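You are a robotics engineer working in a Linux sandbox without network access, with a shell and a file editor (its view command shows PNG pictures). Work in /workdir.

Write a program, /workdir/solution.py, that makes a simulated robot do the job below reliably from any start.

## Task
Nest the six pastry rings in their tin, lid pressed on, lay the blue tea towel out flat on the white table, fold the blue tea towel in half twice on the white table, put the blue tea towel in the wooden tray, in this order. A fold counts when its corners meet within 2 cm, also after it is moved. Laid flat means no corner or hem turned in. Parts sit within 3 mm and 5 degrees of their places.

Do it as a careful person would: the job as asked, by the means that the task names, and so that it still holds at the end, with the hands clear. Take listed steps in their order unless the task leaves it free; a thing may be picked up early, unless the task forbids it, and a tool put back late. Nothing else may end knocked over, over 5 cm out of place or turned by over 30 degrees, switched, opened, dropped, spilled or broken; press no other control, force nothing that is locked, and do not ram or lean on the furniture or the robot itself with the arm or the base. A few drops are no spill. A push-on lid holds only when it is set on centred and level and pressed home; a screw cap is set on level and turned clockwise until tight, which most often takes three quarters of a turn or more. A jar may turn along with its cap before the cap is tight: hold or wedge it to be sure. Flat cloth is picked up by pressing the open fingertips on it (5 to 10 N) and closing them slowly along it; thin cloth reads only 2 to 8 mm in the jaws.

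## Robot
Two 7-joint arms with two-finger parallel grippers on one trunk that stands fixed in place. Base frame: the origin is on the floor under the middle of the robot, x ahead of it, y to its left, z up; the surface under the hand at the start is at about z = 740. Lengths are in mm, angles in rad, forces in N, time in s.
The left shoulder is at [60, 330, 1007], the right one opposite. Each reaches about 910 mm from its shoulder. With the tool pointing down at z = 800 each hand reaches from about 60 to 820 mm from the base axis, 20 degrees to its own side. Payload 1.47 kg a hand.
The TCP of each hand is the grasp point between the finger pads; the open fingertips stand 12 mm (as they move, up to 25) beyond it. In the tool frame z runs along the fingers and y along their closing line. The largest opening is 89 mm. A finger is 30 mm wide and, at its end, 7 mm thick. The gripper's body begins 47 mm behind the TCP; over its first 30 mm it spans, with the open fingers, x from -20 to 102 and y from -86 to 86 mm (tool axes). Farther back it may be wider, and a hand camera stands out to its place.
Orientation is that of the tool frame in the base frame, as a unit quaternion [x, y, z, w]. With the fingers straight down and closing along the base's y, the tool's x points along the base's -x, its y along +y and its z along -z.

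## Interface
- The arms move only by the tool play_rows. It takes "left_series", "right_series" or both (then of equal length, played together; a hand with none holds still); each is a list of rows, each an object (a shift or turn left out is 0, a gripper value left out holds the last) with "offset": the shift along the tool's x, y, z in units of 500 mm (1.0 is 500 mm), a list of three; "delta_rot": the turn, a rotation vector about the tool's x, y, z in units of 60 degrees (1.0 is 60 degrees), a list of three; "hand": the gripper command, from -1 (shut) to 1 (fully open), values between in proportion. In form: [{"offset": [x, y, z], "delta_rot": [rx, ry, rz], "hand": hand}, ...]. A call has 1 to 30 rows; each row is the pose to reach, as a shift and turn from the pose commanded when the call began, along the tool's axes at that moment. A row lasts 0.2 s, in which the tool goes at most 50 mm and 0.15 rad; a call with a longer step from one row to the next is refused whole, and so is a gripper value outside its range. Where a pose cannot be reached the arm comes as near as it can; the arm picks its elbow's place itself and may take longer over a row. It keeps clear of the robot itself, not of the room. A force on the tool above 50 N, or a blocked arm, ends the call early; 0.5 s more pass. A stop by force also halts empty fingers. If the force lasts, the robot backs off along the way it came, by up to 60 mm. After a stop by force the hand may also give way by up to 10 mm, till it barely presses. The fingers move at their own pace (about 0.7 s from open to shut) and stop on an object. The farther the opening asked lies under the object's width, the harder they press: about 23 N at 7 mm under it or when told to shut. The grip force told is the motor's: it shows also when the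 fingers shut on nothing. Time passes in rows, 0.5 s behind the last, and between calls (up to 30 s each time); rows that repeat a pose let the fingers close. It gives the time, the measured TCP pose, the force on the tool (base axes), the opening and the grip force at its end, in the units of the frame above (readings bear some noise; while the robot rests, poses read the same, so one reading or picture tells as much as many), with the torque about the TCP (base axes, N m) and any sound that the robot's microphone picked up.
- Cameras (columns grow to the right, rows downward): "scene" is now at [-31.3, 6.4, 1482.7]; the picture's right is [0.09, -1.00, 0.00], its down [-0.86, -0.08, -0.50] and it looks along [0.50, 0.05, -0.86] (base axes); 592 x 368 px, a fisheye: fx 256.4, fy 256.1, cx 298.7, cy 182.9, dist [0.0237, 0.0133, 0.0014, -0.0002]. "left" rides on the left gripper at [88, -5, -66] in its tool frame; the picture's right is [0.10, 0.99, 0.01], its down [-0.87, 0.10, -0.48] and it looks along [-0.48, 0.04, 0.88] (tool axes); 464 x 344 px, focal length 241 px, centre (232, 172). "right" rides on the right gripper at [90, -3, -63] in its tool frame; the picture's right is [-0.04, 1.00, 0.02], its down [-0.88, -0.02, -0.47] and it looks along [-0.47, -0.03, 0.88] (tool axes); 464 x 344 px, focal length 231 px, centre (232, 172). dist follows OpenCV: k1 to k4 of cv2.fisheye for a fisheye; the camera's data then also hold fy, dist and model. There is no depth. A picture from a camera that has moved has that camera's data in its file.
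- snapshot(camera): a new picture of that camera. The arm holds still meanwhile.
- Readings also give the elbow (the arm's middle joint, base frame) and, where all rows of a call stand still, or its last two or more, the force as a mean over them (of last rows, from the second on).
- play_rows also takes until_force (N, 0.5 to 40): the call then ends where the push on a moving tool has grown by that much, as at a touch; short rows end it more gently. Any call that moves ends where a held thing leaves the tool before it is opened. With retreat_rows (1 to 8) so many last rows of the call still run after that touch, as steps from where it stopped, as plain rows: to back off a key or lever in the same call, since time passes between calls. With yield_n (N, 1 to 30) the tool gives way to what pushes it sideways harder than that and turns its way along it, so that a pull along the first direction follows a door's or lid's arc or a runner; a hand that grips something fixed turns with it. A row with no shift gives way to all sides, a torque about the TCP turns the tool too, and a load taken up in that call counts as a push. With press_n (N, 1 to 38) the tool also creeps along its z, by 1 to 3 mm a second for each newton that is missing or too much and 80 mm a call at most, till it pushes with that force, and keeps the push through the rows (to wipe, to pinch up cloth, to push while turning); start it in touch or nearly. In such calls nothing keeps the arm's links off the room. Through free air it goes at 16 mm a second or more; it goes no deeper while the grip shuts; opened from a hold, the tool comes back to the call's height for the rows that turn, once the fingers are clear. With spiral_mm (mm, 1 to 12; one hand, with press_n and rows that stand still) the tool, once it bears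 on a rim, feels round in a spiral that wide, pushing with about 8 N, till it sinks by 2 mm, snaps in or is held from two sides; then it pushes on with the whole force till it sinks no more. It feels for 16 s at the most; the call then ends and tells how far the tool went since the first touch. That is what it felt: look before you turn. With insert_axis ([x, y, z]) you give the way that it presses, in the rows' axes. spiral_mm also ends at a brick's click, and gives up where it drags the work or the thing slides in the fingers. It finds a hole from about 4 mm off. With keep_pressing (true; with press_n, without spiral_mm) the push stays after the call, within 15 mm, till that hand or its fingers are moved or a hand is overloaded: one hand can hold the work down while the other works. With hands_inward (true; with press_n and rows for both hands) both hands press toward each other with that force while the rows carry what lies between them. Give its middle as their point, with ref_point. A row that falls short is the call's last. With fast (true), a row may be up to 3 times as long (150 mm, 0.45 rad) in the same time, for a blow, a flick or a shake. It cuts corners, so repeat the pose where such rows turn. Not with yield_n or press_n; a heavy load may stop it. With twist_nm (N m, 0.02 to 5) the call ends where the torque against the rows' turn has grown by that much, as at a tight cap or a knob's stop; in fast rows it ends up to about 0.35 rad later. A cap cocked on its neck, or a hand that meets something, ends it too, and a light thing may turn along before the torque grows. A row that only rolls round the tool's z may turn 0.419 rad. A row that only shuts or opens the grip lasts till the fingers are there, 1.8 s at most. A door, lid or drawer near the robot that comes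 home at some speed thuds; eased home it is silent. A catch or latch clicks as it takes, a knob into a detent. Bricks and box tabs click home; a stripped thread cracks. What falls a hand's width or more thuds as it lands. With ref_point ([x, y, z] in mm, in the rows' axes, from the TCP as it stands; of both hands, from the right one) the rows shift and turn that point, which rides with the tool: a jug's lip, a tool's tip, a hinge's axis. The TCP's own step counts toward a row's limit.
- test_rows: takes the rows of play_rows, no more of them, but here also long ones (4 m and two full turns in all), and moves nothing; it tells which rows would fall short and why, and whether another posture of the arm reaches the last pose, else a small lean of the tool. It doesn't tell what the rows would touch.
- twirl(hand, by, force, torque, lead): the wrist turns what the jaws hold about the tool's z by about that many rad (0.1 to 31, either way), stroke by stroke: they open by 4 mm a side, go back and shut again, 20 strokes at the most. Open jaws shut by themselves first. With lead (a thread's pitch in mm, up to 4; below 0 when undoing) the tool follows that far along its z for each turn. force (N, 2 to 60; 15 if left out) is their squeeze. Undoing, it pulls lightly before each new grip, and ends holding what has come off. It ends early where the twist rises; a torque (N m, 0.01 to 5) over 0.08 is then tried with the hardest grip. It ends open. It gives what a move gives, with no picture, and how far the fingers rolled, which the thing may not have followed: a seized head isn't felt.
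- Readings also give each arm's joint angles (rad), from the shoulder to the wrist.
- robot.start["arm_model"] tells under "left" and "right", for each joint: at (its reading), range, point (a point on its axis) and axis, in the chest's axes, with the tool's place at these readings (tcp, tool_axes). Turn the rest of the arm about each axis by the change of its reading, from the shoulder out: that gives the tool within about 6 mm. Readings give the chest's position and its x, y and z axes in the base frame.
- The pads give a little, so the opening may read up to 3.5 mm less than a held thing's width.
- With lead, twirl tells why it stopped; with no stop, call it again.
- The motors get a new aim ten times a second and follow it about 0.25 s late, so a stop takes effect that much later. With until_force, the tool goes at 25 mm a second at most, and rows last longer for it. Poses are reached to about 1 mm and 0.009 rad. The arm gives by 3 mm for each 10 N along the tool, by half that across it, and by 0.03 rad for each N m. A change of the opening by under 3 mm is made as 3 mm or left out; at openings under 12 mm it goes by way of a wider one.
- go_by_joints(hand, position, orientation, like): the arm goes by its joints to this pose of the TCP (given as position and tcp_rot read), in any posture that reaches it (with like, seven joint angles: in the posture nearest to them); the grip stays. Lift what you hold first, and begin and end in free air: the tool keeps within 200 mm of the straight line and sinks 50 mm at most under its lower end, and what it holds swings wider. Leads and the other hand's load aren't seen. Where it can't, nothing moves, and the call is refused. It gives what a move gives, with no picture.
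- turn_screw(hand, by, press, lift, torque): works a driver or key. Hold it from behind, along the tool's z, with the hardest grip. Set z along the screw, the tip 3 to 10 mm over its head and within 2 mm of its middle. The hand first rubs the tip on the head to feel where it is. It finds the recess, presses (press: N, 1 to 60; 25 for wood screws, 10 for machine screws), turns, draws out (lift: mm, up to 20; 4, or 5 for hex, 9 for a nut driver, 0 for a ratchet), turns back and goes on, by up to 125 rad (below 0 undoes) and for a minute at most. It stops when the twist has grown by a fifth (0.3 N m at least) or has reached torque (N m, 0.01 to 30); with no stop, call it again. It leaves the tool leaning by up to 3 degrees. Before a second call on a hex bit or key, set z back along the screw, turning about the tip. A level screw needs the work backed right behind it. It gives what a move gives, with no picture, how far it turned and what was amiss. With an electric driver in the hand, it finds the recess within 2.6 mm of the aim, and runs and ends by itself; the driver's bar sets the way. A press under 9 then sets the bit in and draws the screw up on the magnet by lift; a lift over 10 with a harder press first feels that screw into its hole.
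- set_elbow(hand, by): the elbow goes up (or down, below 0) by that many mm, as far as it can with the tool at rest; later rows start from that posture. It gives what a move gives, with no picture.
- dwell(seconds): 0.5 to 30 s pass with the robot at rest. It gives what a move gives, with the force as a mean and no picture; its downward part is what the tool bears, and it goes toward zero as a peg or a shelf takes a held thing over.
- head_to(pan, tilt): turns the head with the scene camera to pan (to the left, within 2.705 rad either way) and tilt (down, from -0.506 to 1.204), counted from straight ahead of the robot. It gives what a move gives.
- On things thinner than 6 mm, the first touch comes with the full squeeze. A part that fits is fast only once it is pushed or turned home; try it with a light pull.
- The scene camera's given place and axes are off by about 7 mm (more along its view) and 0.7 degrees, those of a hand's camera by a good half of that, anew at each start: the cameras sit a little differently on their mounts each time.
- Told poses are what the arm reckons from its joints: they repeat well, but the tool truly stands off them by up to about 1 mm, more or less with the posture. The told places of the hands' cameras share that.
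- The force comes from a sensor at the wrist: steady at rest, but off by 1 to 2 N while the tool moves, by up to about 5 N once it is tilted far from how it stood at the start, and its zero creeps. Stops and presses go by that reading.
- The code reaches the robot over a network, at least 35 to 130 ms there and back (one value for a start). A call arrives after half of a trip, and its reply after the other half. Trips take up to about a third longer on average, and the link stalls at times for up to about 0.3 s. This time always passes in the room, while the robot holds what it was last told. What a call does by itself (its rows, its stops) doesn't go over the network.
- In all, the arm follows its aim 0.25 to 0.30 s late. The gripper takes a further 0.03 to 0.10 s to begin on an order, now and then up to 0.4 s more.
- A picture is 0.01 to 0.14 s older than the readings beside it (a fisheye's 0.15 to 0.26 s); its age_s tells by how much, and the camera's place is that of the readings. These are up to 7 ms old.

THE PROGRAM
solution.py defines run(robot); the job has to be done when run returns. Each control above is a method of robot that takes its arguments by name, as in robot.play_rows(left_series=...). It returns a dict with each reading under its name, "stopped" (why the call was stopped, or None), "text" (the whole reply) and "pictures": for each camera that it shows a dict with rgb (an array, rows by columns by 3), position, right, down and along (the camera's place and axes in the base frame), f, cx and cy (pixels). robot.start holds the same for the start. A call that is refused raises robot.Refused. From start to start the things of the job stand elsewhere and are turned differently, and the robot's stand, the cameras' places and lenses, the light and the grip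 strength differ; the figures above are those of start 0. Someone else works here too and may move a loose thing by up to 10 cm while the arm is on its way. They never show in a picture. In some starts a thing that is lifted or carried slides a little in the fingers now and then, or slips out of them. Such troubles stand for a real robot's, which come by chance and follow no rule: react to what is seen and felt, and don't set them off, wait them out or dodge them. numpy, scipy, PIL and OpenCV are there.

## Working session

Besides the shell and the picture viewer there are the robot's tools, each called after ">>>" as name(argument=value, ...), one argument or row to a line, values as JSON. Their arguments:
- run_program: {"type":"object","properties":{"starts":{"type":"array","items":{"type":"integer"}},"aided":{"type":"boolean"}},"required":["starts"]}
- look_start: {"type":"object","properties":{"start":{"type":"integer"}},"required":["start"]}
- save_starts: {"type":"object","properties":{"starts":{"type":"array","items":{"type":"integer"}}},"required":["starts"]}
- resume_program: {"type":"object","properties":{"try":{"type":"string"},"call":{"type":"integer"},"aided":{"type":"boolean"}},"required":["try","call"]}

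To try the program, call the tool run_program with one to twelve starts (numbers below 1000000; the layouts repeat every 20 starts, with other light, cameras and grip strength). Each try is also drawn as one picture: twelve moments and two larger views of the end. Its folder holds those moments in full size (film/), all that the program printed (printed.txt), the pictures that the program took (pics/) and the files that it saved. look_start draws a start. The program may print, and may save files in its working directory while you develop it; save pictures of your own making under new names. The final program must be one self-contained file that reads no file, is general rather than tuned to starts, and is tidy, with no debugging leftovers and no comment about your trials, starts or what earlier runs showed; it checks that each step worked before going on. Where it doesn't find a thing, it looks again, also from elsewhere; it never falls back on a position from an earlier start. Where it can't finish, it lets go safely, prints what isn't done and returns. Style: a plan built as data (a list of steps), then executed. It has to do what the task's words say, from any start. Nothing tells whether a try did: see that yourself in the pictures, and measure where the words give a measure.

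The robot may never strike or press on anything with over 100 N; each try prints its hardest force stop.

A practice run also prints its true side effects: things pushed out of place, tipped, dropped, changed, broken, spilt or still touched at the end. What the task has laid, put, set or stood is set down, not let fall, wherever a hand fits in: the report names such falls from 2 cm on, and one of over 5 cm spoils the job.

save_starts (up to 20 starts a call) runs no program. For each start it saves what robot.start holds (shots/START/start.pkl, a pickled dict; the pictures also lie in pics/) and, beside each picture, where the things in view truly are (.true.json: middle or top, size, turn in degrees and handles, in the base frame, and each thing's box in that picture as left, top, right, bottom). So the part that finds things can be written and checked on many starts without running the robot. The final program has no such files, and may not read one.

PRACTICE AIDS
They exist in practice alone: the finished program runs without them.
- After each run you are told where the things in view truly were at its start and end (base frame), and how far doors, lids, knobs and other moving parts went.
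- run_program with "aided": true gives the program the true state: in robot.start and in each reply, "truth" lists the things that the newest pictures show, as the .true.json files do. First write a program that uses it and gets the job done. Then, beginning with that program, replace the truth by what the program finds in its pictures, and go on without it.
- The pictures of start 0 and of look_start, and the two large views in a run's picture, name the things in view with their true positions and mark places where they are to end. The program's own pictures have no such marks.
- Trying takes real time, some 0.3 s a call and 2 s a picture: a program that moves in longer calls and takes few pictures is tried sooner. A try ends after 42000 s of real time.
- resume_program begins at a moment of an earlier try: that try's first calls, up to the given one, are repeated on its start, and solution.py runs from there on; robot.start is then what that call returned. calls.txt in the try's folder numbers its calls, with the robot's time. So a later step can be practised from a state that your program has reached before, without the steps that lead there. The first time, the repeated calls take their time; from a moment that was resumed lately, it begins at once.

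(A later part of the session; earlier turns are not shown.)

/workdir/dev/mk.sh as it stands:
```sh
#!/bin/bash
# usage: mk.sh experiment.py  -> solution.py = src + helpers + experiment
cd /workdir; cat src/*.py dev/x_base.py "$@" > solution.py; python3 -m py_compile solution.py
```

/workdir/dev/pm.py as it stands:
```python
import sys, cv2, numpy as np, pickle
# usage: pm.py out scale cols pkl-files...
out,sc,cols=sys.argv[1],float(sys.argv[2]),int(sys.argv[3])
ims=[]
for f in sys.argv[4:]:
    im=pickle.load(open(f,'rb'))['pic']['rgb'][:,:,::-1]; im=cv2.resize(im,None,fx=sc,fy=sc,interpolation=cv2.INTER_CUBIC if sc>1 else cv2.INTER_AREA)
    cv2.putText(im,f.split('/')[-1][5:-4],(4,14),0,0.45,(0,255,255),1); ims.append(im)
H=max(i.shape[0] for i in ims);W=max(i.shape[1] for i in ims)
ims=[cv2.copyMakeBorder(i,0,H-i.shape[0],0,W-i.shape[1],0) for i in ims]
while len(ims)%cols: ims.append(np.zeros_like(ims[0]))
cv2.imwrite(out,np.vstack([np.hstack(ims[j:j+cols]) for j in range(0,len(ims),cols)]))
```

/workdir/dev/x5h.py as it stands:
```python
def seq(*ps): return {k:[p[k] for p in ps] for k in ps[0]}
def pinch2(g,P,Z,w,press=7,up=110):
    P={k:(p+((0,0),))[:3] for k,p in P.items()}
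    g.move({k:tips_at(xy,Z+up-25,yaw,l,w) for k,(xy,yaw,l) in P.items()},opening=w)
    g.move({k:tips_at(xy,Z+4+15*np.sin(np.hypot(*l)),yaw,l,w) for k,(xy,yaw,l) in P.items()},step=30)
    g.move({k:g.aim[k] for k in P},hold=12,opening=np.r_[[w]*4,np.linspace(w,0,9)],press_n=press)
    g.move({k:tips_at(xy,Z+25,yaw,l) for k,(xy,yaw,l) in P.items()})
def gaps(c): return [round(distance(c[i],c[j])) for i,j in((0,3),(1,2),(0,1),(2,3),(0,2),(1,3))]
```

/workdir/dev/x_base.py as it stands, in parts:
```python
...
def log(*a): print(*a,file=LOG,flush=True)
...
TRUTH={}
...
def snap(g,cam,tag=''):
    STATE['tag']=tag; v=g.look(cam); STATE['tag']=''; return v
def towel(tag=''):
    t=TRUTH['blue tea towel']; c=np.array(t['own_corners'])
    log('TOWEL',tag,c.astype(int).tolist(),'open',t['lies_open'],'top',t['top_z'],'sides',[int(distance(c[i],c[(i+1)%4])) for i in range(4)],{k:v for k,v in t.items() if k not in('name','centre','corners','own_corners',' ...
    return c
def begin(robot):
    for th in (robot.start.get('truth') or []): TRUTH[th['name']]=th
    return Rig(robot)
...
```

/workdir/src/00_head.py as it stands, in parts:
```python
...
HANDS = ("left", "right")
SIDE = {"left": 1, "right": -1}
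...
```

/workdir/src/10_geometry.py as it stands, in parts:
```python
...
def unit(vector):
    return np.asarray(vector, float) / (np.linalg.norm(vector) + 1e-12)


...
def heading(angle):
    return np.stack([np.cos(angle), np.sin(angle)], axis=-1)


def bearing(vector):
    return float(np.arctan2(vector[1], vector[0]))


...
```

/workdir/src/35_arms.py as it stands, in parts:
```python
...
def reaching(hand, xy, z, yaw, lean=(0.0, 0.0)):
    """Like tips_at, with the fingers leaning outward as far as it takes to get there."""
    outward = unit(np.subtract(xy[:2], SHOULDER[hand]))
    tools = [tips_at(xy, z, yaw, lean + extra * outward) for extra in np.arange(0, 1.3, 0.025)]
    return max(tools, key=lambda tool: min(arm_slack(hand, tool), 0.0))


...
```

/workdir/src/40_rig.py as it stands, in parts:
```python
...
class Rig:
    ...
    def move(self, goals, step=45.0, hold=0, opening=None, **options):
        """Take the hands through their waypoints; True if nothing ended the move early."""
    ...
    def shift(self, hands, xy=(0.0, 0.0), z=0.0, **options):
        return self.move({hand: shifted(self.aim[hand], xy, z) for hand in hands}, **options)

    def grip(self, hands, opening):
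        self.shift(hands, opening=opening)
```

View /workdir/view/a.png

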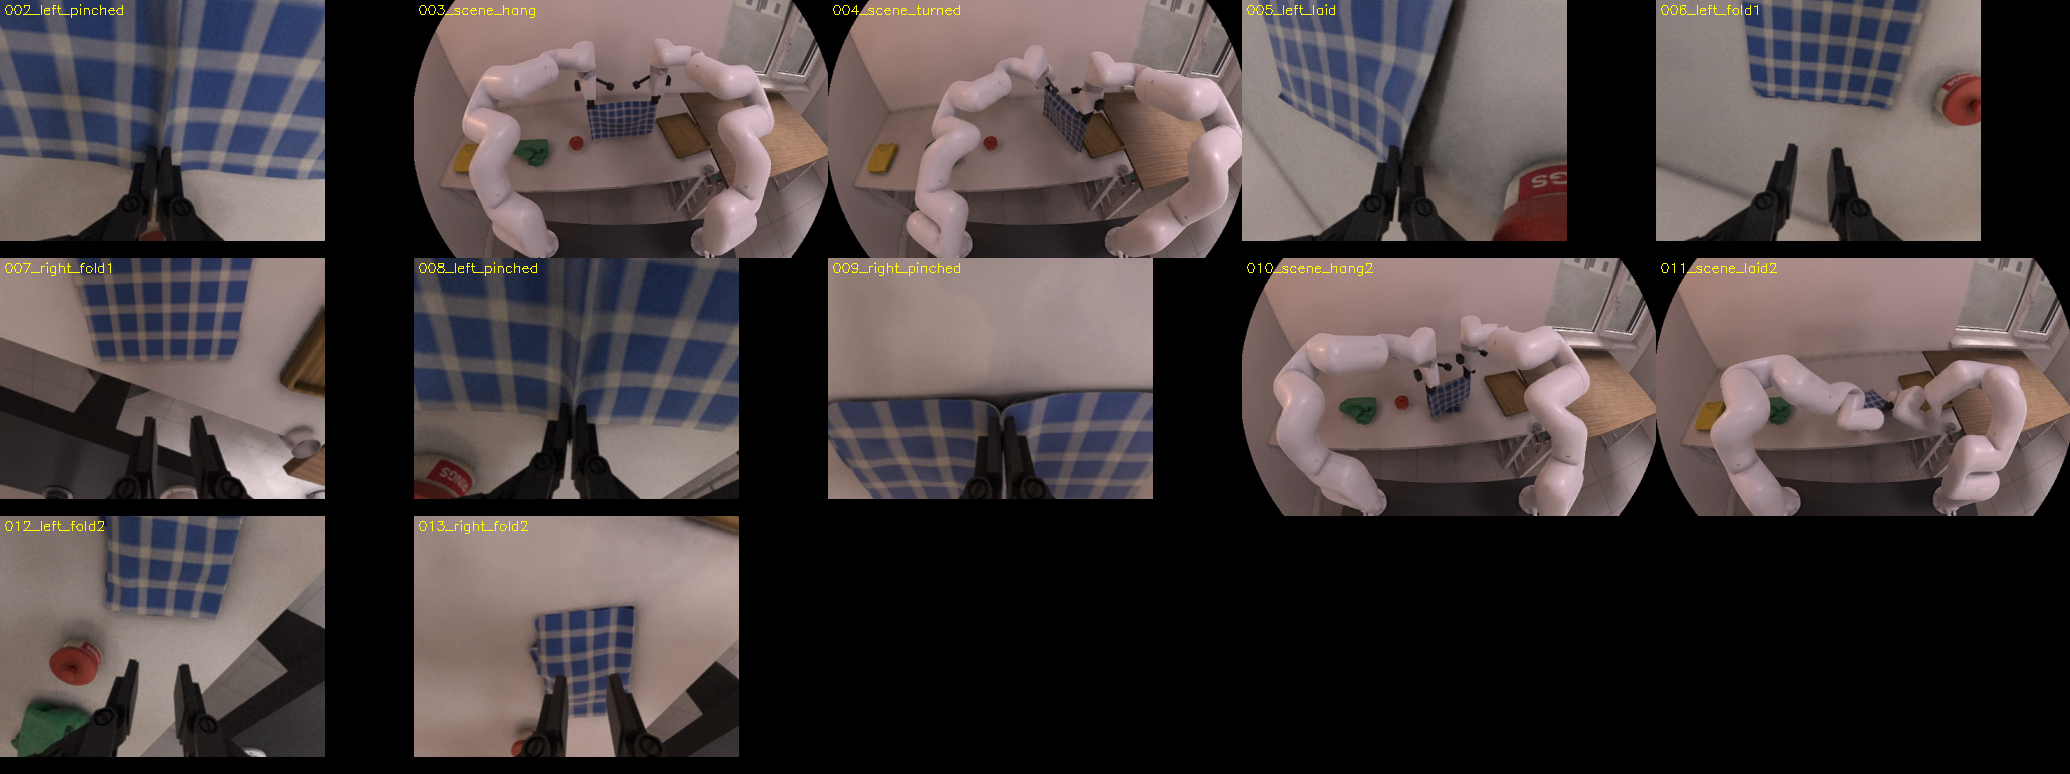

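```bash
cd /workdir; grep -n "snap 7" runs/014_start0/log.txt; cat > dev/x9.py <<'E'
def run(robot):
    g=begin(robot); Z=740
    def both(m,a,d,h,half=148,lean=0.0,yaw=(1.57,-1.57)): return {k:reaching(k,m+heading(a)*d+heading(a+np.pi/2)*half*SIDE[k],Z+h,a+yaw[k=='right'],heading(a)*lean) for k in HANDS}
    c=towel('fold1')[:,:2]
    v=unit(c[0]+c[3]-c[1]-c[2]); a=bearing(v)-np.pi/2; u=heading(a); m=c.mean(axis=0)-u*115+v*2; a+=np.pi/2
    Y=(1.57,1.57-2*np.pi)
    g.move(both(m,0,0,180,170)); g.move(both(m,a,0,120,170,yaw=Y))
    P={k:(t[:2],t[3]) for k,t in both(m,a,0,0,100,yaw=Y).items()}
    pinch2(g,P,Z,56)
    g.move(both(m,a,0,45,100,yaw=Y)); snap(g,'right','top'); towel('top')
    g.grip(['right'],60); snap(g,'right','open'); g.shift(['right'],u*70,20); snap(g,'right','open'); snap(g,'scene','open'); towel('open')
    pinch2(g,{'right':P['right']},Z,70,up=80)
    snap(g,'left','pinched'); snap(g,'right','pinched')
    g.move(both(m,a,0,170,99,yaw=Y),step=25,hold=2); snap(g,'scene','hang2'); log(gaps(towel('hang2')))
    g.move(seq(*[both(m,a,d,h,99,l,Y) for d,h,l in((120,160,0),(120,140,0),(100,115,0),(20,50,0.3),(-30,25,0.6),(-70,20,0.6))]),step=20); log(gaps(towel('laid2')))
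    g.grip(HANDS,28); g.move(seq(both(m,a,-100,55,99,0.6,Y),both(m,a,0,160,110,0,Y))); snap(g,'left','fold2'); snap(g,'right','fold2'); c=towel('fold2'); log(gaps(c)); log(TRUTH['blue tea towel'])
E
dev/mk.sh dev/x5h.py dev/x9.py
```

```text
25:  #17 snap 7 right
```

>>> resume_program(
  try="014_start0",
  call=307,
  aided=true,
)

```text
start 0: the program ran to its end; ended at 452 s after 26 calls; force stops 0; side effects: none; picture: runs/015_start0/film.png
truly, at the start (base frame, mm): smallest pastry ring middle [458.0, 148.0, 755.0], turned -138.0 degrees; very small pastry ring middle [397.0, -103.0, 755.0], turned -126.0 degrees; small pastry ring middle [386.0, 46.0, 755.0], turned -3.0 degrees; medium pastry ring middle [412.0, 328.0, 755.0], turned 118.0 degrees; large pastry ring middle [631.0, 111.0, 755.0], turned 9.0 degrees; largest pastry ring middle [502.0, -196.0, 755.0], turned -89.0 degrees; tin lid middle [428.0, 243.0, 754.0], turned -159.0 degrees; blue tea towel middle [645.0, -49.0, 764.0], its own corners [[736.0, 48.0, 741.0], [753.0, -44.0, 741.0], [528.0, -127.0, 741.0], [679.0, -43.0, 780.0]], 19% lying open; white table top [662.0, 359.0, 740.0], turned -84.0 degrees; linen tray top [658.0, -350.0, 746.0], turned -75.0 degrees; ring tin middle [581.0, 253.0, 759.0], turned -68.0 degrees; wooden tray middle [658.0, -350.0, 755.0], turned -75.0 degrees; green t-shirt middle [535.0, 528.0, 768.0], its own corners (two of the hem, then the upper outer ends) [[592.0, 475.0, 742.0], [501.0, 503.0, 741.0], [592.0, 593.0, 741.0], [580.0, 549.0, 777.0]], the middle of its top edge [569.0, 556.0, 769.0], 22% lying open
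truly, at the end (base frame, mm): largest pastry ring middle [400.0, -429.0, 755.0], turned -90.0 degrees; tin lid middle [574.0, 265.0, 784.0], turned -157.0 degrees; blue tea towel middle [556.0, -8.0, 746.0], its own corners [[663.0, -96.0, 741.0], [667.0, -77.0, 742.0], [665.0, -84.0, 741.0], [636.0, -105.0, 757.0]], 26% lying open; white table top [662.0, 359.0, 740.0], turned -84.0 degrees; linen tray top [658.0, -350.0, 746.0], turned -75.0 degrees; ring tin middle [574.0, 265.0, 759.0], turned -67.0 degrees; wooden tray middle [658.0, -350.0, 755.0], turned -75.0 degrees; green t-shirt middle [535.0, 528.0, 768.0], its own corners (two of the hem, then the upper outer ends) [[592.0, 475.0, 742.0], [501.0, 503.0, 741.0], [592.0, 593.0, 741.0], [580.0, 549.0, 777.0]], the middle of its top edge [569.0, 556.0, 769.0], 22% lying open
```

```bash
cd /workdir; grep -E "TOWEL|press_n|until|REACH|stopped|!|^\[|^\{" runs/015_start0/log.txt | cut -c1-270; python3 dev/pm.py view/a.png 0.7 5 $(ls runs/015_start0/snap_* )
```

```text
TOWEL fold1 [[774, -4, 741], [488, -171, 742], [481, -175, 743], [759, -9, 754]] open 0.52 top 754.0 sides [331, 8, 323, 20] {}
  ! clearance 18 slack 22
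  #5 play 13 {'press_n': 7} t=423 real 39.2    ('l', [520.5, 94.9, 766.9], [0.1, -0.9, 6.8], 4.0) ('r', [622.7, -73.5, 770.1], [1.5, 1.0, 8.0], 8.3)
TOWEL top [[738, -35, 741], [518, -156, 742], [512, -160, 743], [723, -40, 754]] open 0.41 top 804.0 sides [251, 7, 242, 20] {}
TOWEL open [[735, -35, 741], [522, -152, 742], [515, -156, 743], [720, -39, 754]] open 0.41 top 801.0 sides [243, 8, 236, 20] {}
  ! clearance 21 slack 97
  ! clearance 21 slack 97
  #16 play 13 {'press_n': 7} t=439 real 46.3    ('r', [624.0, -75.0, 772.7], [1.0, 1.4, 9.4], 12.2)
  ! clearance 23 slack 97
  ! clearance 22 slack 70
TOWEL hang2 [[645, -106, 816], [624, -101, 802], [625, -108, 802], [656, -88, 841]] open 0.08 top 944.0 sides [25, 7, 53, 32] {}
[33, 7, 26, 54, 24, 52]
TOWEL laid2 [[662, -96, 741], [666, -78, 742], [665, -84, 741], [635, -105, 757]] open 0.24 top 788.0 sides [18, 6, 39, 32] {}
[33, 6, 18, 40, 12, 44]
TOWEL fold2 [[663, -96, 741], [667, -77, 742], [665, -84, 741], [636, -105, 757]] open 0.26 top 782.0 sides [19, 7, 39, 32] {}
[33, 7, 19, 39, 12, 44]
{'name': 'blue tea towel', 'centre': [556.0, -8.0, 746.0], 'corners': [[435.0, 73.0, 755.0], [536.0, -137.0, 757.0], [663.0, -96.0, 741.0], [578.0, 137.0, 741.0]], 'top_z': 782.0, 'own_corners': [[663.0, -96.0, 741.0], [667.0, -77.0, 742.0], [665.0, -84.0, 741.0], [636.
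```

View /workdir/view/a.png

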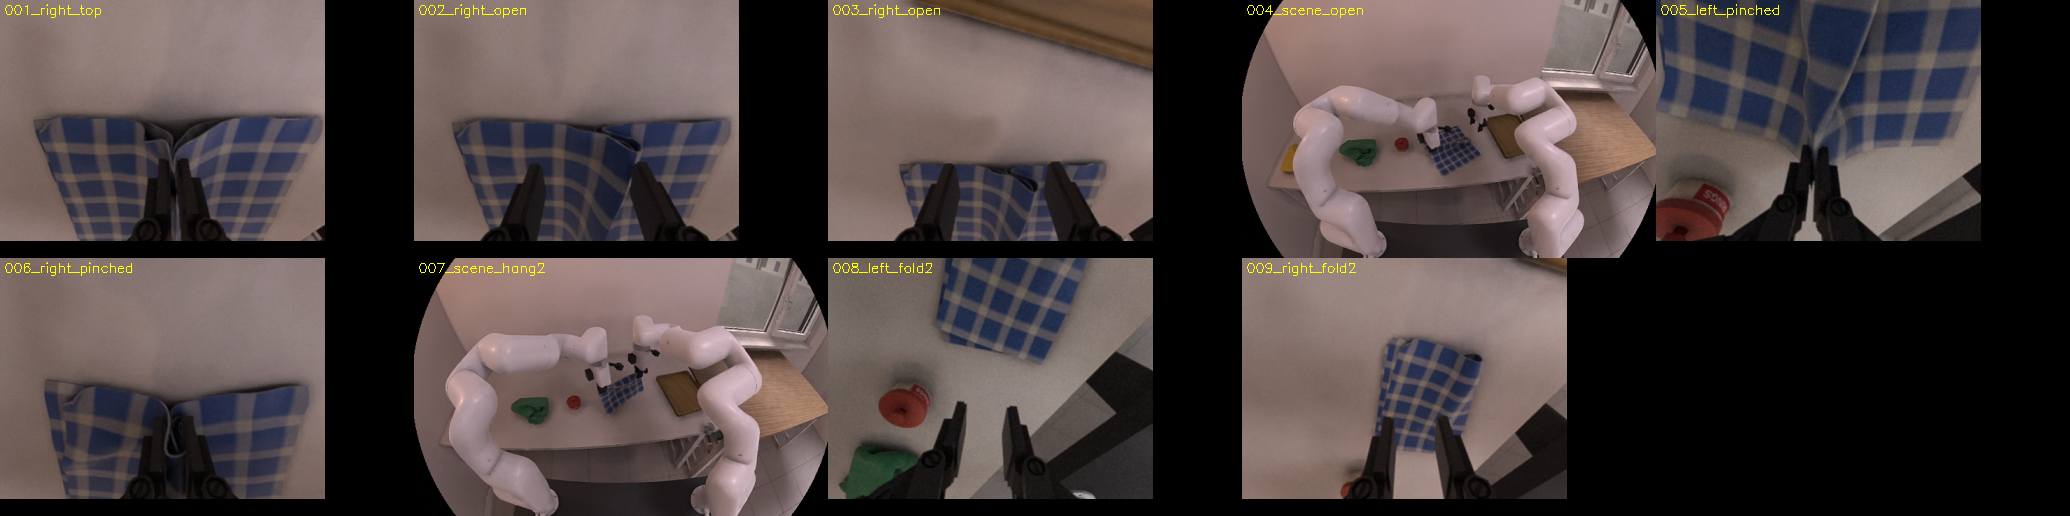

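```bash
cd /workdir; cat > dev/x10.py <<'E'
def run(robot):
    g=begin(robot); Z=740
    def both(m,a,d,h,half=148,lean=0.0,yaw=(1.57,-1.57)): return {k:reaching(k,m+heading(a)*d+heading(a+np.pi/2)*half*SIDE[k],Z+h,a+yaw[k=='right'],heading(a)*lean) for k in HANDS}
    c=towel('fold1')[:,:2]
    v=unit(c[0]+c[3]-c[1]-c[2]); a=bearing(v)-np.pi/2; u=heading(a); m=c.mean(axis=0)-u*115+v*2; a+=np.pi/2
    Y=(1.57,1.57-2*np.pi)
    g.move(both(m,0,0,180,170)); g.move(both(m,a,0,120,170,yaw=Y))
    P={k:(t[:2],t[3]) for k,t in both(m,a,0,0,HALF,yaw=Y).items()}
    pinch2(g,P,Z,W,press=PRESS)
    g.move(both(m,a,0,45,HALF-1,yaw=Y)); snap(g,'right','top'); towel('top')
    g.move(both(m,a,0,160,HALF-2,yaw=Y),step=25,hold=2); log(gaps(towel('hang2')))
    g.move(seq(*[both(m,a,d,h,HALF-2,l,Y) for d,h,l in((120,160,0),(120,140,0),(100,115,0),(20,50,0.3),(-30,25,0.6),(-70,20,0.6))]),step=20); log(gaps(towel('laid2')))
    g.grip(HANDS,28); g.move(seq(both(m,a,-100,55,99,0.6,Y),both(m,a,0,160,110,0,Y))); snap(g,'right','fold2'); c=towel('fold2'); log(gaps(c))
E
echo "W,PRESS,HALF=50,16,103" > dev/par.py; dev/mk.sh dev/par.py dev/x5h.py dev/x10.py
```

```text
(no output)
```

>>> resume_program(
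  try="014_start0",
  call=307,
  aided=true,
)

```text
start 0: the program ran to its end; ended at 431 s after 13 calls; force stops 0; side effects: none; picture: runs/016_start0/film.png
truly, at the start (base frame, mm): smallest pastry ring middle [458.0, 148.0, 755.0], turned -138.0 degrees; very small pastry ring middle [397.0, -103.0, 755.0], turned -126.0 degrees; small pastry ring middle [386.0, 46.0, 755.0], turned -3.0 degrees; medium pastry ring middle [412.0, 328.0, 755.0], turned 118.0 degrees; large pastry ring middle [631.0, 111.0, 755.0], turned 9.0 degrees; largest pastry ring middle [502.0, -196.0, 755.0], turned -89.0 degrees; tin lid middle [428.0, 243.0, 754.0], turned -159.0 degrees; blue tea towel middle [645.0, -49.0, 764.0], its own corners [[736.0, 48.0, 741.0], [753.0, -44.0, 741.0], [528.0, -127.0, 741.0], [679.0, -43.0, 780.0]], 19% lying open; white table top [662.0, 359.0, 740.0], turned -84.0 degrees; linen tray top [658.0, -350.0, 746.0], turned -75.0 degrees; ring tin middle [581.0, 253.0, 759.0], turned -68.0 degrees; wooden tray middle [658.0, -350.0, 755.0], turned -75.0 degrees; green t-shirt middle [535.0, 528.0, 768.0], its own corners (two of the hem, then the upper outer ends) [[592.0, 475.0, 742.0], [501.0, 503.0, 741.0], [592.0, 593.0, 741.0], [580.0, 549.0, 777.0]], the middle of its top edge [569.0, 556.0, 769.0], 22% lying open
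truly, at the end (base frame, mm): largest pastry ring middle [400.0, -429.0, 755.0], turned -90.0 degrees; tin lid middle [574.0, 265.0, 784.0], turned -157.0 degrees; blue tea towel middle [576.0, 6.0, 743.0], its own corners [[771.0, -9.0, 741.0], [501.0, -168.0, 743.0], [493.0, -172.0, 744.0], [755.0, -15.0, 754.0]], 50% lying open; white table top [662.0, 359.0, 740.0], turned -84.0 degrees; linen tray top [658.0, -350.0, 746.0], turned -75.0 degrees; ring tin middle [574.0, 265.0, 759.0], turned -67.0 degrees; wooden tray middle [658.0, -350.0, 755.0], turned -75.0 degrees; green t-shirt middle [535.0, 528.0, 768.0], its own corners (two of the hem, then the upper outer ends) [[592.0, 475.0, 742.0], [501.0, 503.0, 741.0], [592.0, 593.0, 741.0], [580.0, 549.0, 777.0]], the middle of its top edge [569.0, 556.0, 769.0], 22% lying open
```

```bash
cd /workdir; echo "W,PRESS,HALF=50,10,112" > dev/par.py; dev/mk.sh dev/par.py dev/x5h.py dev/x10.py
```

```text
(no output)
```

>>> resume_program(
  try="014_start0",
  call=307,
  aided=true,
)

```text
start 0: the program ran to its end; ended at 438 s after 13 calls; force stops 0; side effects: none; picture: runs/017_start0/film.png
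truly, at the start (base frame, mm): smallest pastry ring middle [458.0, 148.0, 755.0], turned -138.0 degrees; very small pastry ring middle [397.0, -103.0, 755.0], turned -126.0 degrees; small pastry ring middle [386.0, 46.0, 755.0], turned -3.0 degrees; medium pastry ring middle [412.0, 328.0, 755.0], turned 118.0 degrees; large pastry ring middle [631.0, 111.0, 755.0], turned 9.0 degrees; largest pastry ring middle [502.0, -196.0, 755.0], turned -89.0 degrees; tin lid middle [428.0, 243.0, 754.0], turned -159.0 degrees; blue tea towel middle [645.0, -49.0, 764.0], its own corners [[736.0, 48.0, 741.0], [753.0, -44.0, 741.0], [528.0, -127.0, 741.0], [679.0, -43.0, 780.0]], 19% lying open; white table top [662.0, 359.0, 740.0], turned -84.0 degrees; linen tray top [658.0, -350.0, 746.0], turned -75.0 degrees; ring tin middle [581.0, 253.0, 759.0], turned -68.0 degrees; wooden tray middle [658.0, -350.0, 755.0], turned -75.0 degrees; green t-shirt middle [535.0, 528.0, 768.0], its own corners (two of the hem, then the upper outer ends) [[592.0, 475.0, 742.0], [501.0, 503.0, 741.0], [592.0, 593.0, 741.0], [580.0, 549.0, 777.0]], the middle of its top edge [569.0, 556.0, 769.0], 22% lying open
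truly, at the end (base frame, mm): largest pastry ring middle [400.0, -429.0, 755.0], turned -90.0 degrees; tin lid middle [574.0, 265.0, 784.0], turned -157.0 degrees; blue tea towel middle [567.0, 32.0, 753.0], its own corners [[698.0, 56.0, 741.0], [554.0, -32.0, 741.0], [689.0, -46.0, 741.0], [684.0, -50.0, 757.0]], 29% lying open; white table top [662.0, 359.0, 740.0], turned -84.0 degrees; linen tray top [658.0, -350.0, 746.0], turned -75.0 degrees; ring tin middle [574.0, 265.0, 759.0], turned -67.0 degrees; wooden tray middle [658.0, -350.0, 755.0], turned -75.0 degrees; green t-shirt middle [535.0, 528.0, 768.0], its own corners (two of the hem, then the upper outer ends) [[592.0, 475.0, 742.0], [501.0, 503.0, 741.0], [592.0, 593.0, 741.0], [580.0, 549.0, 777.0]], the middle of its top edge [569.0, 556.0, 769.0], 22% lying open
```

```bash
cd /workdir; grep -hE "TOWEL|press_n|until|REACH|stopped|^\[|^\{" runs/01[67]_start0/log.txt | cut -c1-270; python3 dev/pm.py view/a.png 1 4 $(ls runs/01[67]_start0/snap_* )
```

```text
TOWEL fold1 [[774, -4, 741], [488, -171, 742], [481, -175, 743], [759, -9, 754]] open 0.52 top 754.0 sides [331, 8, 323, 20] {}
  #5 play 13 {'press_n': 16} t=416 real 11.1 stopped in row 8 (right hand): the held thing left the tool; th   ('l', [521.7, 94.5, 767.4], [-0.7, 0.1, 2.5], 28.1) ('r', [625.6, -76.7, 768.0], [0.5, 0.5, 1.6], 31.3)
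TOWEL top [[771, -9, 741], [501, -168, 743], [493, -172, 744], [755, -15, 754]] open 0.5 top 760.0 sides [313, 9, 305, 21] {}
TOWEL hang2 [[771, -9, 741], [501, -168, 743], [493, -172, 744], [755, -15, 754]] open 0.5 top 760.0 sides [313, 9, 305, 21] {}
[21, 9, 313, 306, 322, 297]
TOWEL laid2 [[771, -9, 741], [501, -168, 743], [493, -172, 744], [755, -15, 754]] open 0.5 top 760.0 sides [313, 9, 305, 21] {}
[21, 9, 313, 306, 322, 297]
TOWEL fold2 [[771, -9, 741], [501, -168, 743], [493, -172, 744], [755, -15, 754]] open 0.5 top 760.0 sides [313, 9, 305, 21] {}
[21, 9, 313, 306, 322, 297]
TOWEL fold1 [[774, -4, 741], [488, -171, 742], [481, -175, 743], [759, -9, 754]] open 0.52 top 754.0 sides [331, 8, 323, 20] {}
  #5 play 13 {'press_n': 10} t=424 real 47.4    ('l', [514.6, 105.3, 766.8], [0.3, -0.6, 10.3], 6.5) ('r', [628.5, -85.0, 767.9], [-1.1, -0.1, 9.6], 6.5)
TOWEL top [[759, -1, 741], [500, -159, 747], [511, -160, 747], [735, -16, 754]] open 0.45 top 801.0 sides [303, 11, 266, 31] {}
TOWEL hang2 [[663, 8, 741], [515, -73, 751], [608, -100, 749], [633, -78, 760]] open 0.17 top 916.0 sides [169, 96, 35, 93] {}
[93, 97, 169, 35, 121, 118]
TOWEL laid2 [[698, 56, 741], [554, -32, 741], [689, -47, 743], [683, -51, 760]] open 0.28 top 787.0 sides [168, 135, 18, 109] {}
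[110, 136, 169, 18, 103, 132]
TOWEL fold2 [[698, 56, 741], [554, -32, 741], [689, -46, 741], [684, -50, 757]] open 0.29 top 786.0 sides [168, 135, 17, 108] {}
[108, 136, 169, 17, 102, 132]
```

View /workdir/view/a.png

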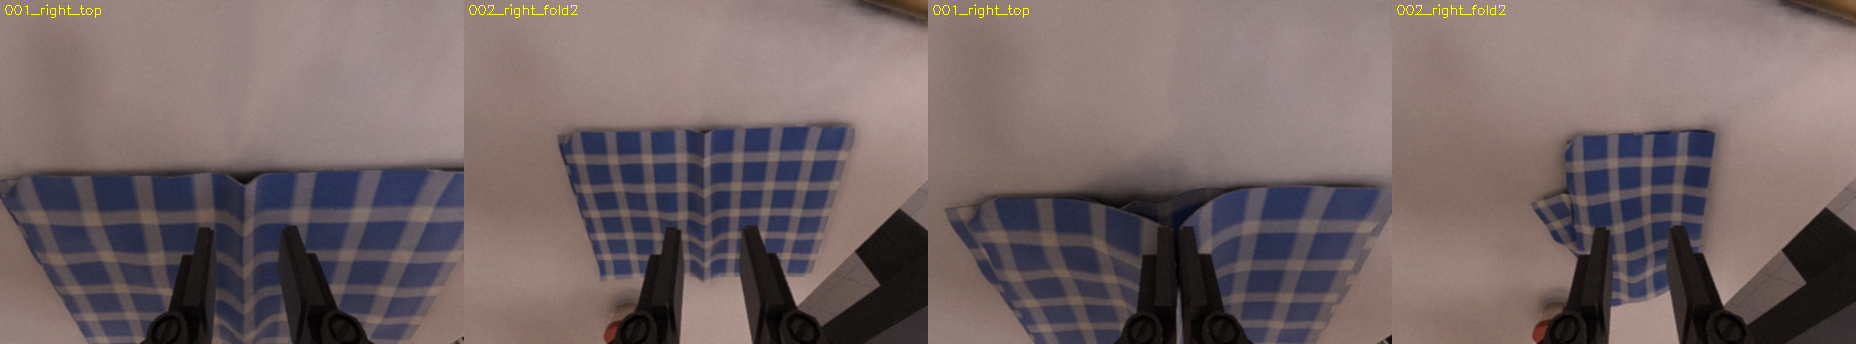

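```bash
cd /workdir && ls && ls src dev runs && cat src/00_head.py src/10_geometry.py src/20_view.py
```

```text
__pycache__
dev
pics
runs
shots
solution.py
src
start0
view
dev:
base0.py
base1.py
common.py
geo.py
mk.sh
mont.py
overview.py
par.py
pm.py
t1.py
t2.py
t_cal.py
t_cal2.py
t_coarse.py
t_mount.py
top.py
x1.py
x10.py
x2.py
x3.py
x4.py
x5.py
x5h.py
x6.py
x7.py
x8.py
x9.py
x_base.py

runs:
002_start0
003_start0
003_start11
003_start17
004_start13
004_start8
005_start0
006_start0
007_start0
008_start0
009_start0
010_start0
011_start0
012_start0
013_start0
014_start0
015_start0
016_start0
017_start0

src:
00_head.py
10_geometry.py
20_view.py
25_mount.py
30_circles.py
35_arms.py
40_rig.py
"""Nest six pastry rings in their tin, close it, then spread, fold and put away a tea towel.

Lengths are in mm, angles in rad and forces in N; places are in the robot's base frame.
"""
from dataclasses import dataclass

import cv2
import numpy as np
from scipy import ndimage, optimize, signal
from scipy.spatial.transform import Rotation

HANDS = ("left", "right")
SIDE = {"left": 1, "right": -1}
OTHER = {"left": "right", "right": "left"}
SHOULDER = {hand: np.array([60.0, 330.0 * SIDE[hand]]) for hand in HANDS}
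REACH = 680.0  # from the shoulder, seen from above, with the tool pointing down
SHOULDER_Z = 1007.0
ARM_LENGTH = 636.0  # from the shoulder to the wrist's bend, a little short of straight
WRIST_CRANK = 76.0
WRIST_LENGTH = 247.0
WRIST_RANGE = 2.85
OPEN = 89.0
FINGER_WIDTH = 30.0
FINGER_THICKNESS = 7.0
ROUGH_TABLE_Z = 740.0

RING_NAMES = ("largest", "large", "medium", "small", "very small", "smallest")
RING_RADII = (29.5, 25.7, 21.9, 18.1, 14.3, 10.5)
RING_HEIGHT = 30.0
WALL = 1.8
TIN_RADIUS = 34.1
TIN_HEIGHT = 37.0
TIN_FLOOR = 4.0
LID_RADIUS = 38.0
LID_HEIGHT = 12.0
KNOB_RADIUS = 11.0
KNOB_TOP = 28.0


class Stuck(Exception):
    """A step cannot be finished."""


# ---------------------------------------------------------------- geometry


def unit(vector):
    return np.asarray(vector, float) / (np.linalg.norm(vector) + 1e-12)


def distance(a, b):
    return float(np.linalg.norm(np.subtract(a, b)))


def heading(angle):
    return np.stack([np.cos(angle), np.sin(angle)], axis=-1)


def bearing(vector):
    return float(np.arctan2(vector[1], vector[0]))


def wrap(angle, period=2 * np.pi):
    return (angle + period / 2) % period - period / 2


def at(xy, z):
    """Points of the plane, raised to the height z."""
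    xy = np.asarray(xy, float)[..., :2]
    return np.concatenate([xy, np.broadcast_to(z, xy.shape[:-1])[..., None]], axis=-1)


def turn(vector):
    return Rotation.from_rotvec(vector).as_matrix()


def turn_vector(matrix):
    return Rotation.from_matrix(matrix).as_rotvec()


def pose(xy, z, yaw, lean=(0.0, 0.0)):
    """A tool pose: fingers down, the camera behind them looking toward yaw, then swung by lean."""
    return np.array([xy[0], xy[1], z, yaw, lean[0], lean[1]], float)


def tool_axes(tool):
    return turn([tool[5], -tool[4], 0]) @ turn([0, 0, tool[3]]) @ np.diag([-1.0, 1.0, -1.0])


def shifted(tool, xy=(0.0, 0.0), z=0.0):
    return tool + pose(xy, z, 0.0)


def fingertip(opening):
    """How far the fingertips stand beyond the TCP: they swing on links of 55 mm."""
    return float(np.sqrt(55.0 ** 2 - (opening / 2 - 9.0) ** 2) - 30.0)


class Grid:
    """A patch of a level plane as an array: rows run along x, columns along y."""

    def __init__(self, low, high, cell):
        self.low = np.asarray(low, float)[:2]
        self.cell = cell
        self.shape = tuple(np.round((np.asarray(high)[:2] - self.low) / cell).astype(int) + 1)
        self.xy = self.place(np.moveaxis(np.indices(self.shape), 0, -1))

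    @classmethod
    def around(cls, centre, half, cell):
        centre = np.asarray(centre, float)[:2]
        return cls(centre - half, centre + half, cell)

    def place(self, index):
        return self.low + np.asarray(index) * self.cell

    def index(self, xy):
        return (np.asarray(xy)[..., :2] - self.low) / self.cell

    def sample(self, values, xy):
        index = np.moveaxis(np.atleast_2d(self.index(xy)), -1, 0)
        return ndimage.map_coordinates(values.astype(np.float32), index, order=1)


# ---------------------------------------------------------------- pictures


class View:
    """A picture with its camera; `error` is the mount's shift and turn in the camera's axes."""

    def __init__(self, picture, error=None):
        self.picture = picture
        self.rgb = picture["rgb"].astype(np.float32)
        self.usable = np.ones(self.rgb.shape[:2], np.float32)
        self.correct(np.zeros(6) if error is None else error)

    def correct(self, error):
        told = np.array([self.picture[axis] for axis in ("right", "down", "along")], float)
        self.position = np.asarray(self.picture["position"], float) + error[:3] @ told
        self.axes = turn(error[3:]) @ told

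    def project(self, points):
        picture = self.picture
        x, y, z = np.moveaxis((points - self.position) @ self.axes.T, -1, 0)
        if picture.get("model") == "fisheye":
            off_axis = np.hypot(x, y) + 1e-9
            angle = np.arctan2(off_axis, z)
            scale = angle * np.polyval([*picture["dist"][::-1], 1.0], angle ** 2) / off_axis
        else:
            scale = 1.0 / np.maximum(z, 1.0)
        return np.stack([picture["cx"] + picture["f"] * scale * x,
                         picture["cy"] + picture.get("fy", picture["f"]) * scale * y], axis=-1)

    def rays(self, pixels):
        picture = self.picture
        focal = [picture["f"], picture.get("fy", picture["f"])]
        flat = (np.asarray(pixels, float) - [picture["cx"], picture["cy"]]) / focal
        if picture.get("model") == "fisheye":
            angle = bent = np.linalg.norm(flat, axis=-1, keepdims=True) + 1e-9
            for _ in range(6):
                angle = bent / np.polyval([*picture["dist"][::-1], 1.0], angle ** 2)
            flat = flat * np.tan(np.minimum(angle, 1.5)) / bent
        rays = at(flat, 1.0) @ self.axes
        return rays / np.linalg.norm(rays, axis=-1, keepdims=True)

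    def on_plane(self, pixels, z):
        rays = self.rays(pixels)
        return self.position[:2] + rays[..., :2] * (z - self.position[2]) / rays[..., 2:]

    def sample(self, points, image=None):
        """Colours at a two-dimensional array of points, and which of them are in plain view."""
        pixels = self.project(points).astype(np.float32)
        values = cv2.remap(self.rgb if image is None else image, pixels, None, cv2.INTER_CUBIC,
                           borderMode=cv2.BORDER_REPLICATE)
        return values, cv2.remap(self.usable, pixels, None, cv2.INTER_LINEAR) > 0.99

    def hide_gripper(self, tcp, axes, opening, margin):
        inner, tip = opening / 2, fingertip(opening)
        boxes = [((-15, 15), (inner, inner + 8), (-40, tip)),
                 ((-16, 16), (inner, inner + 13), (-40, tip - 11)),
                 ((-20, 20), (inner, inner + 36), (-70, tip - 50)),
                 ((-20, 22), (0, 86), (-70, -44))]
        for xs, ys, zs in boxes:
            spans = [(low - margin, high + margin) for low, high in (xs, ys, zs)]
            corners = np.stack(np.meshgrid(*spans), axis=-1).reshape(-1, 3)
            for side in (1, -1):
                pixels = self.project(tcp + (corners * [1, side, 1]) @ axes.T)
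                cv2.fillConvexPoly(self.usable, cv2.convexHull(pixels.astype(np.int32)), 0)


def brightness(colours):
    return np.log(np.maximum(colours.mean(axis=-1), 0) + 25.0)


def circle_scores(view, grid, z, radii):
    """For each radius, a map of how well the picture's edges follow a level circle there."""
    colours, seen = view.sample(at(grid.xy, z))
    pixel = (view.position[2] - z) / view.picture["f"]
    light = ndimage.gaussian_filter(brightness(colours), 0.6 * pixel / grid.cell)
    along_x, along_y = np.gradient(light)
    slope = along_x + 1j * along_y
    grain = 2.5 * np.median(np.abs(slope[seen])) if seen.any() else 1.0
    edges = (slope ** 2 / (np.abs(slope) ** 2 + grain ** 2 + 1e-9) * seen).astype(np.complex64)
    half = int(max(radii) / grid.cell) + 6
    span = np.arange(-half, half + 1) * grid.cell
    offset = span[:, None] + 1j * span[None, :]
    scores = []
    for radius in radii:
        weight = np.exp(-0.5 * ((np.abs(offset) - radius) / np.hypot(0.5, 0.6 * pixel)) ** 2)
        kernel = (weight / weight.sum() * np.exp(-2j * np.angle(offset))).astype(np.complex64)
        scores.append(signal.fftconvolve(edges, kernel, mode="same").real)
    return np.array(scores)
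```

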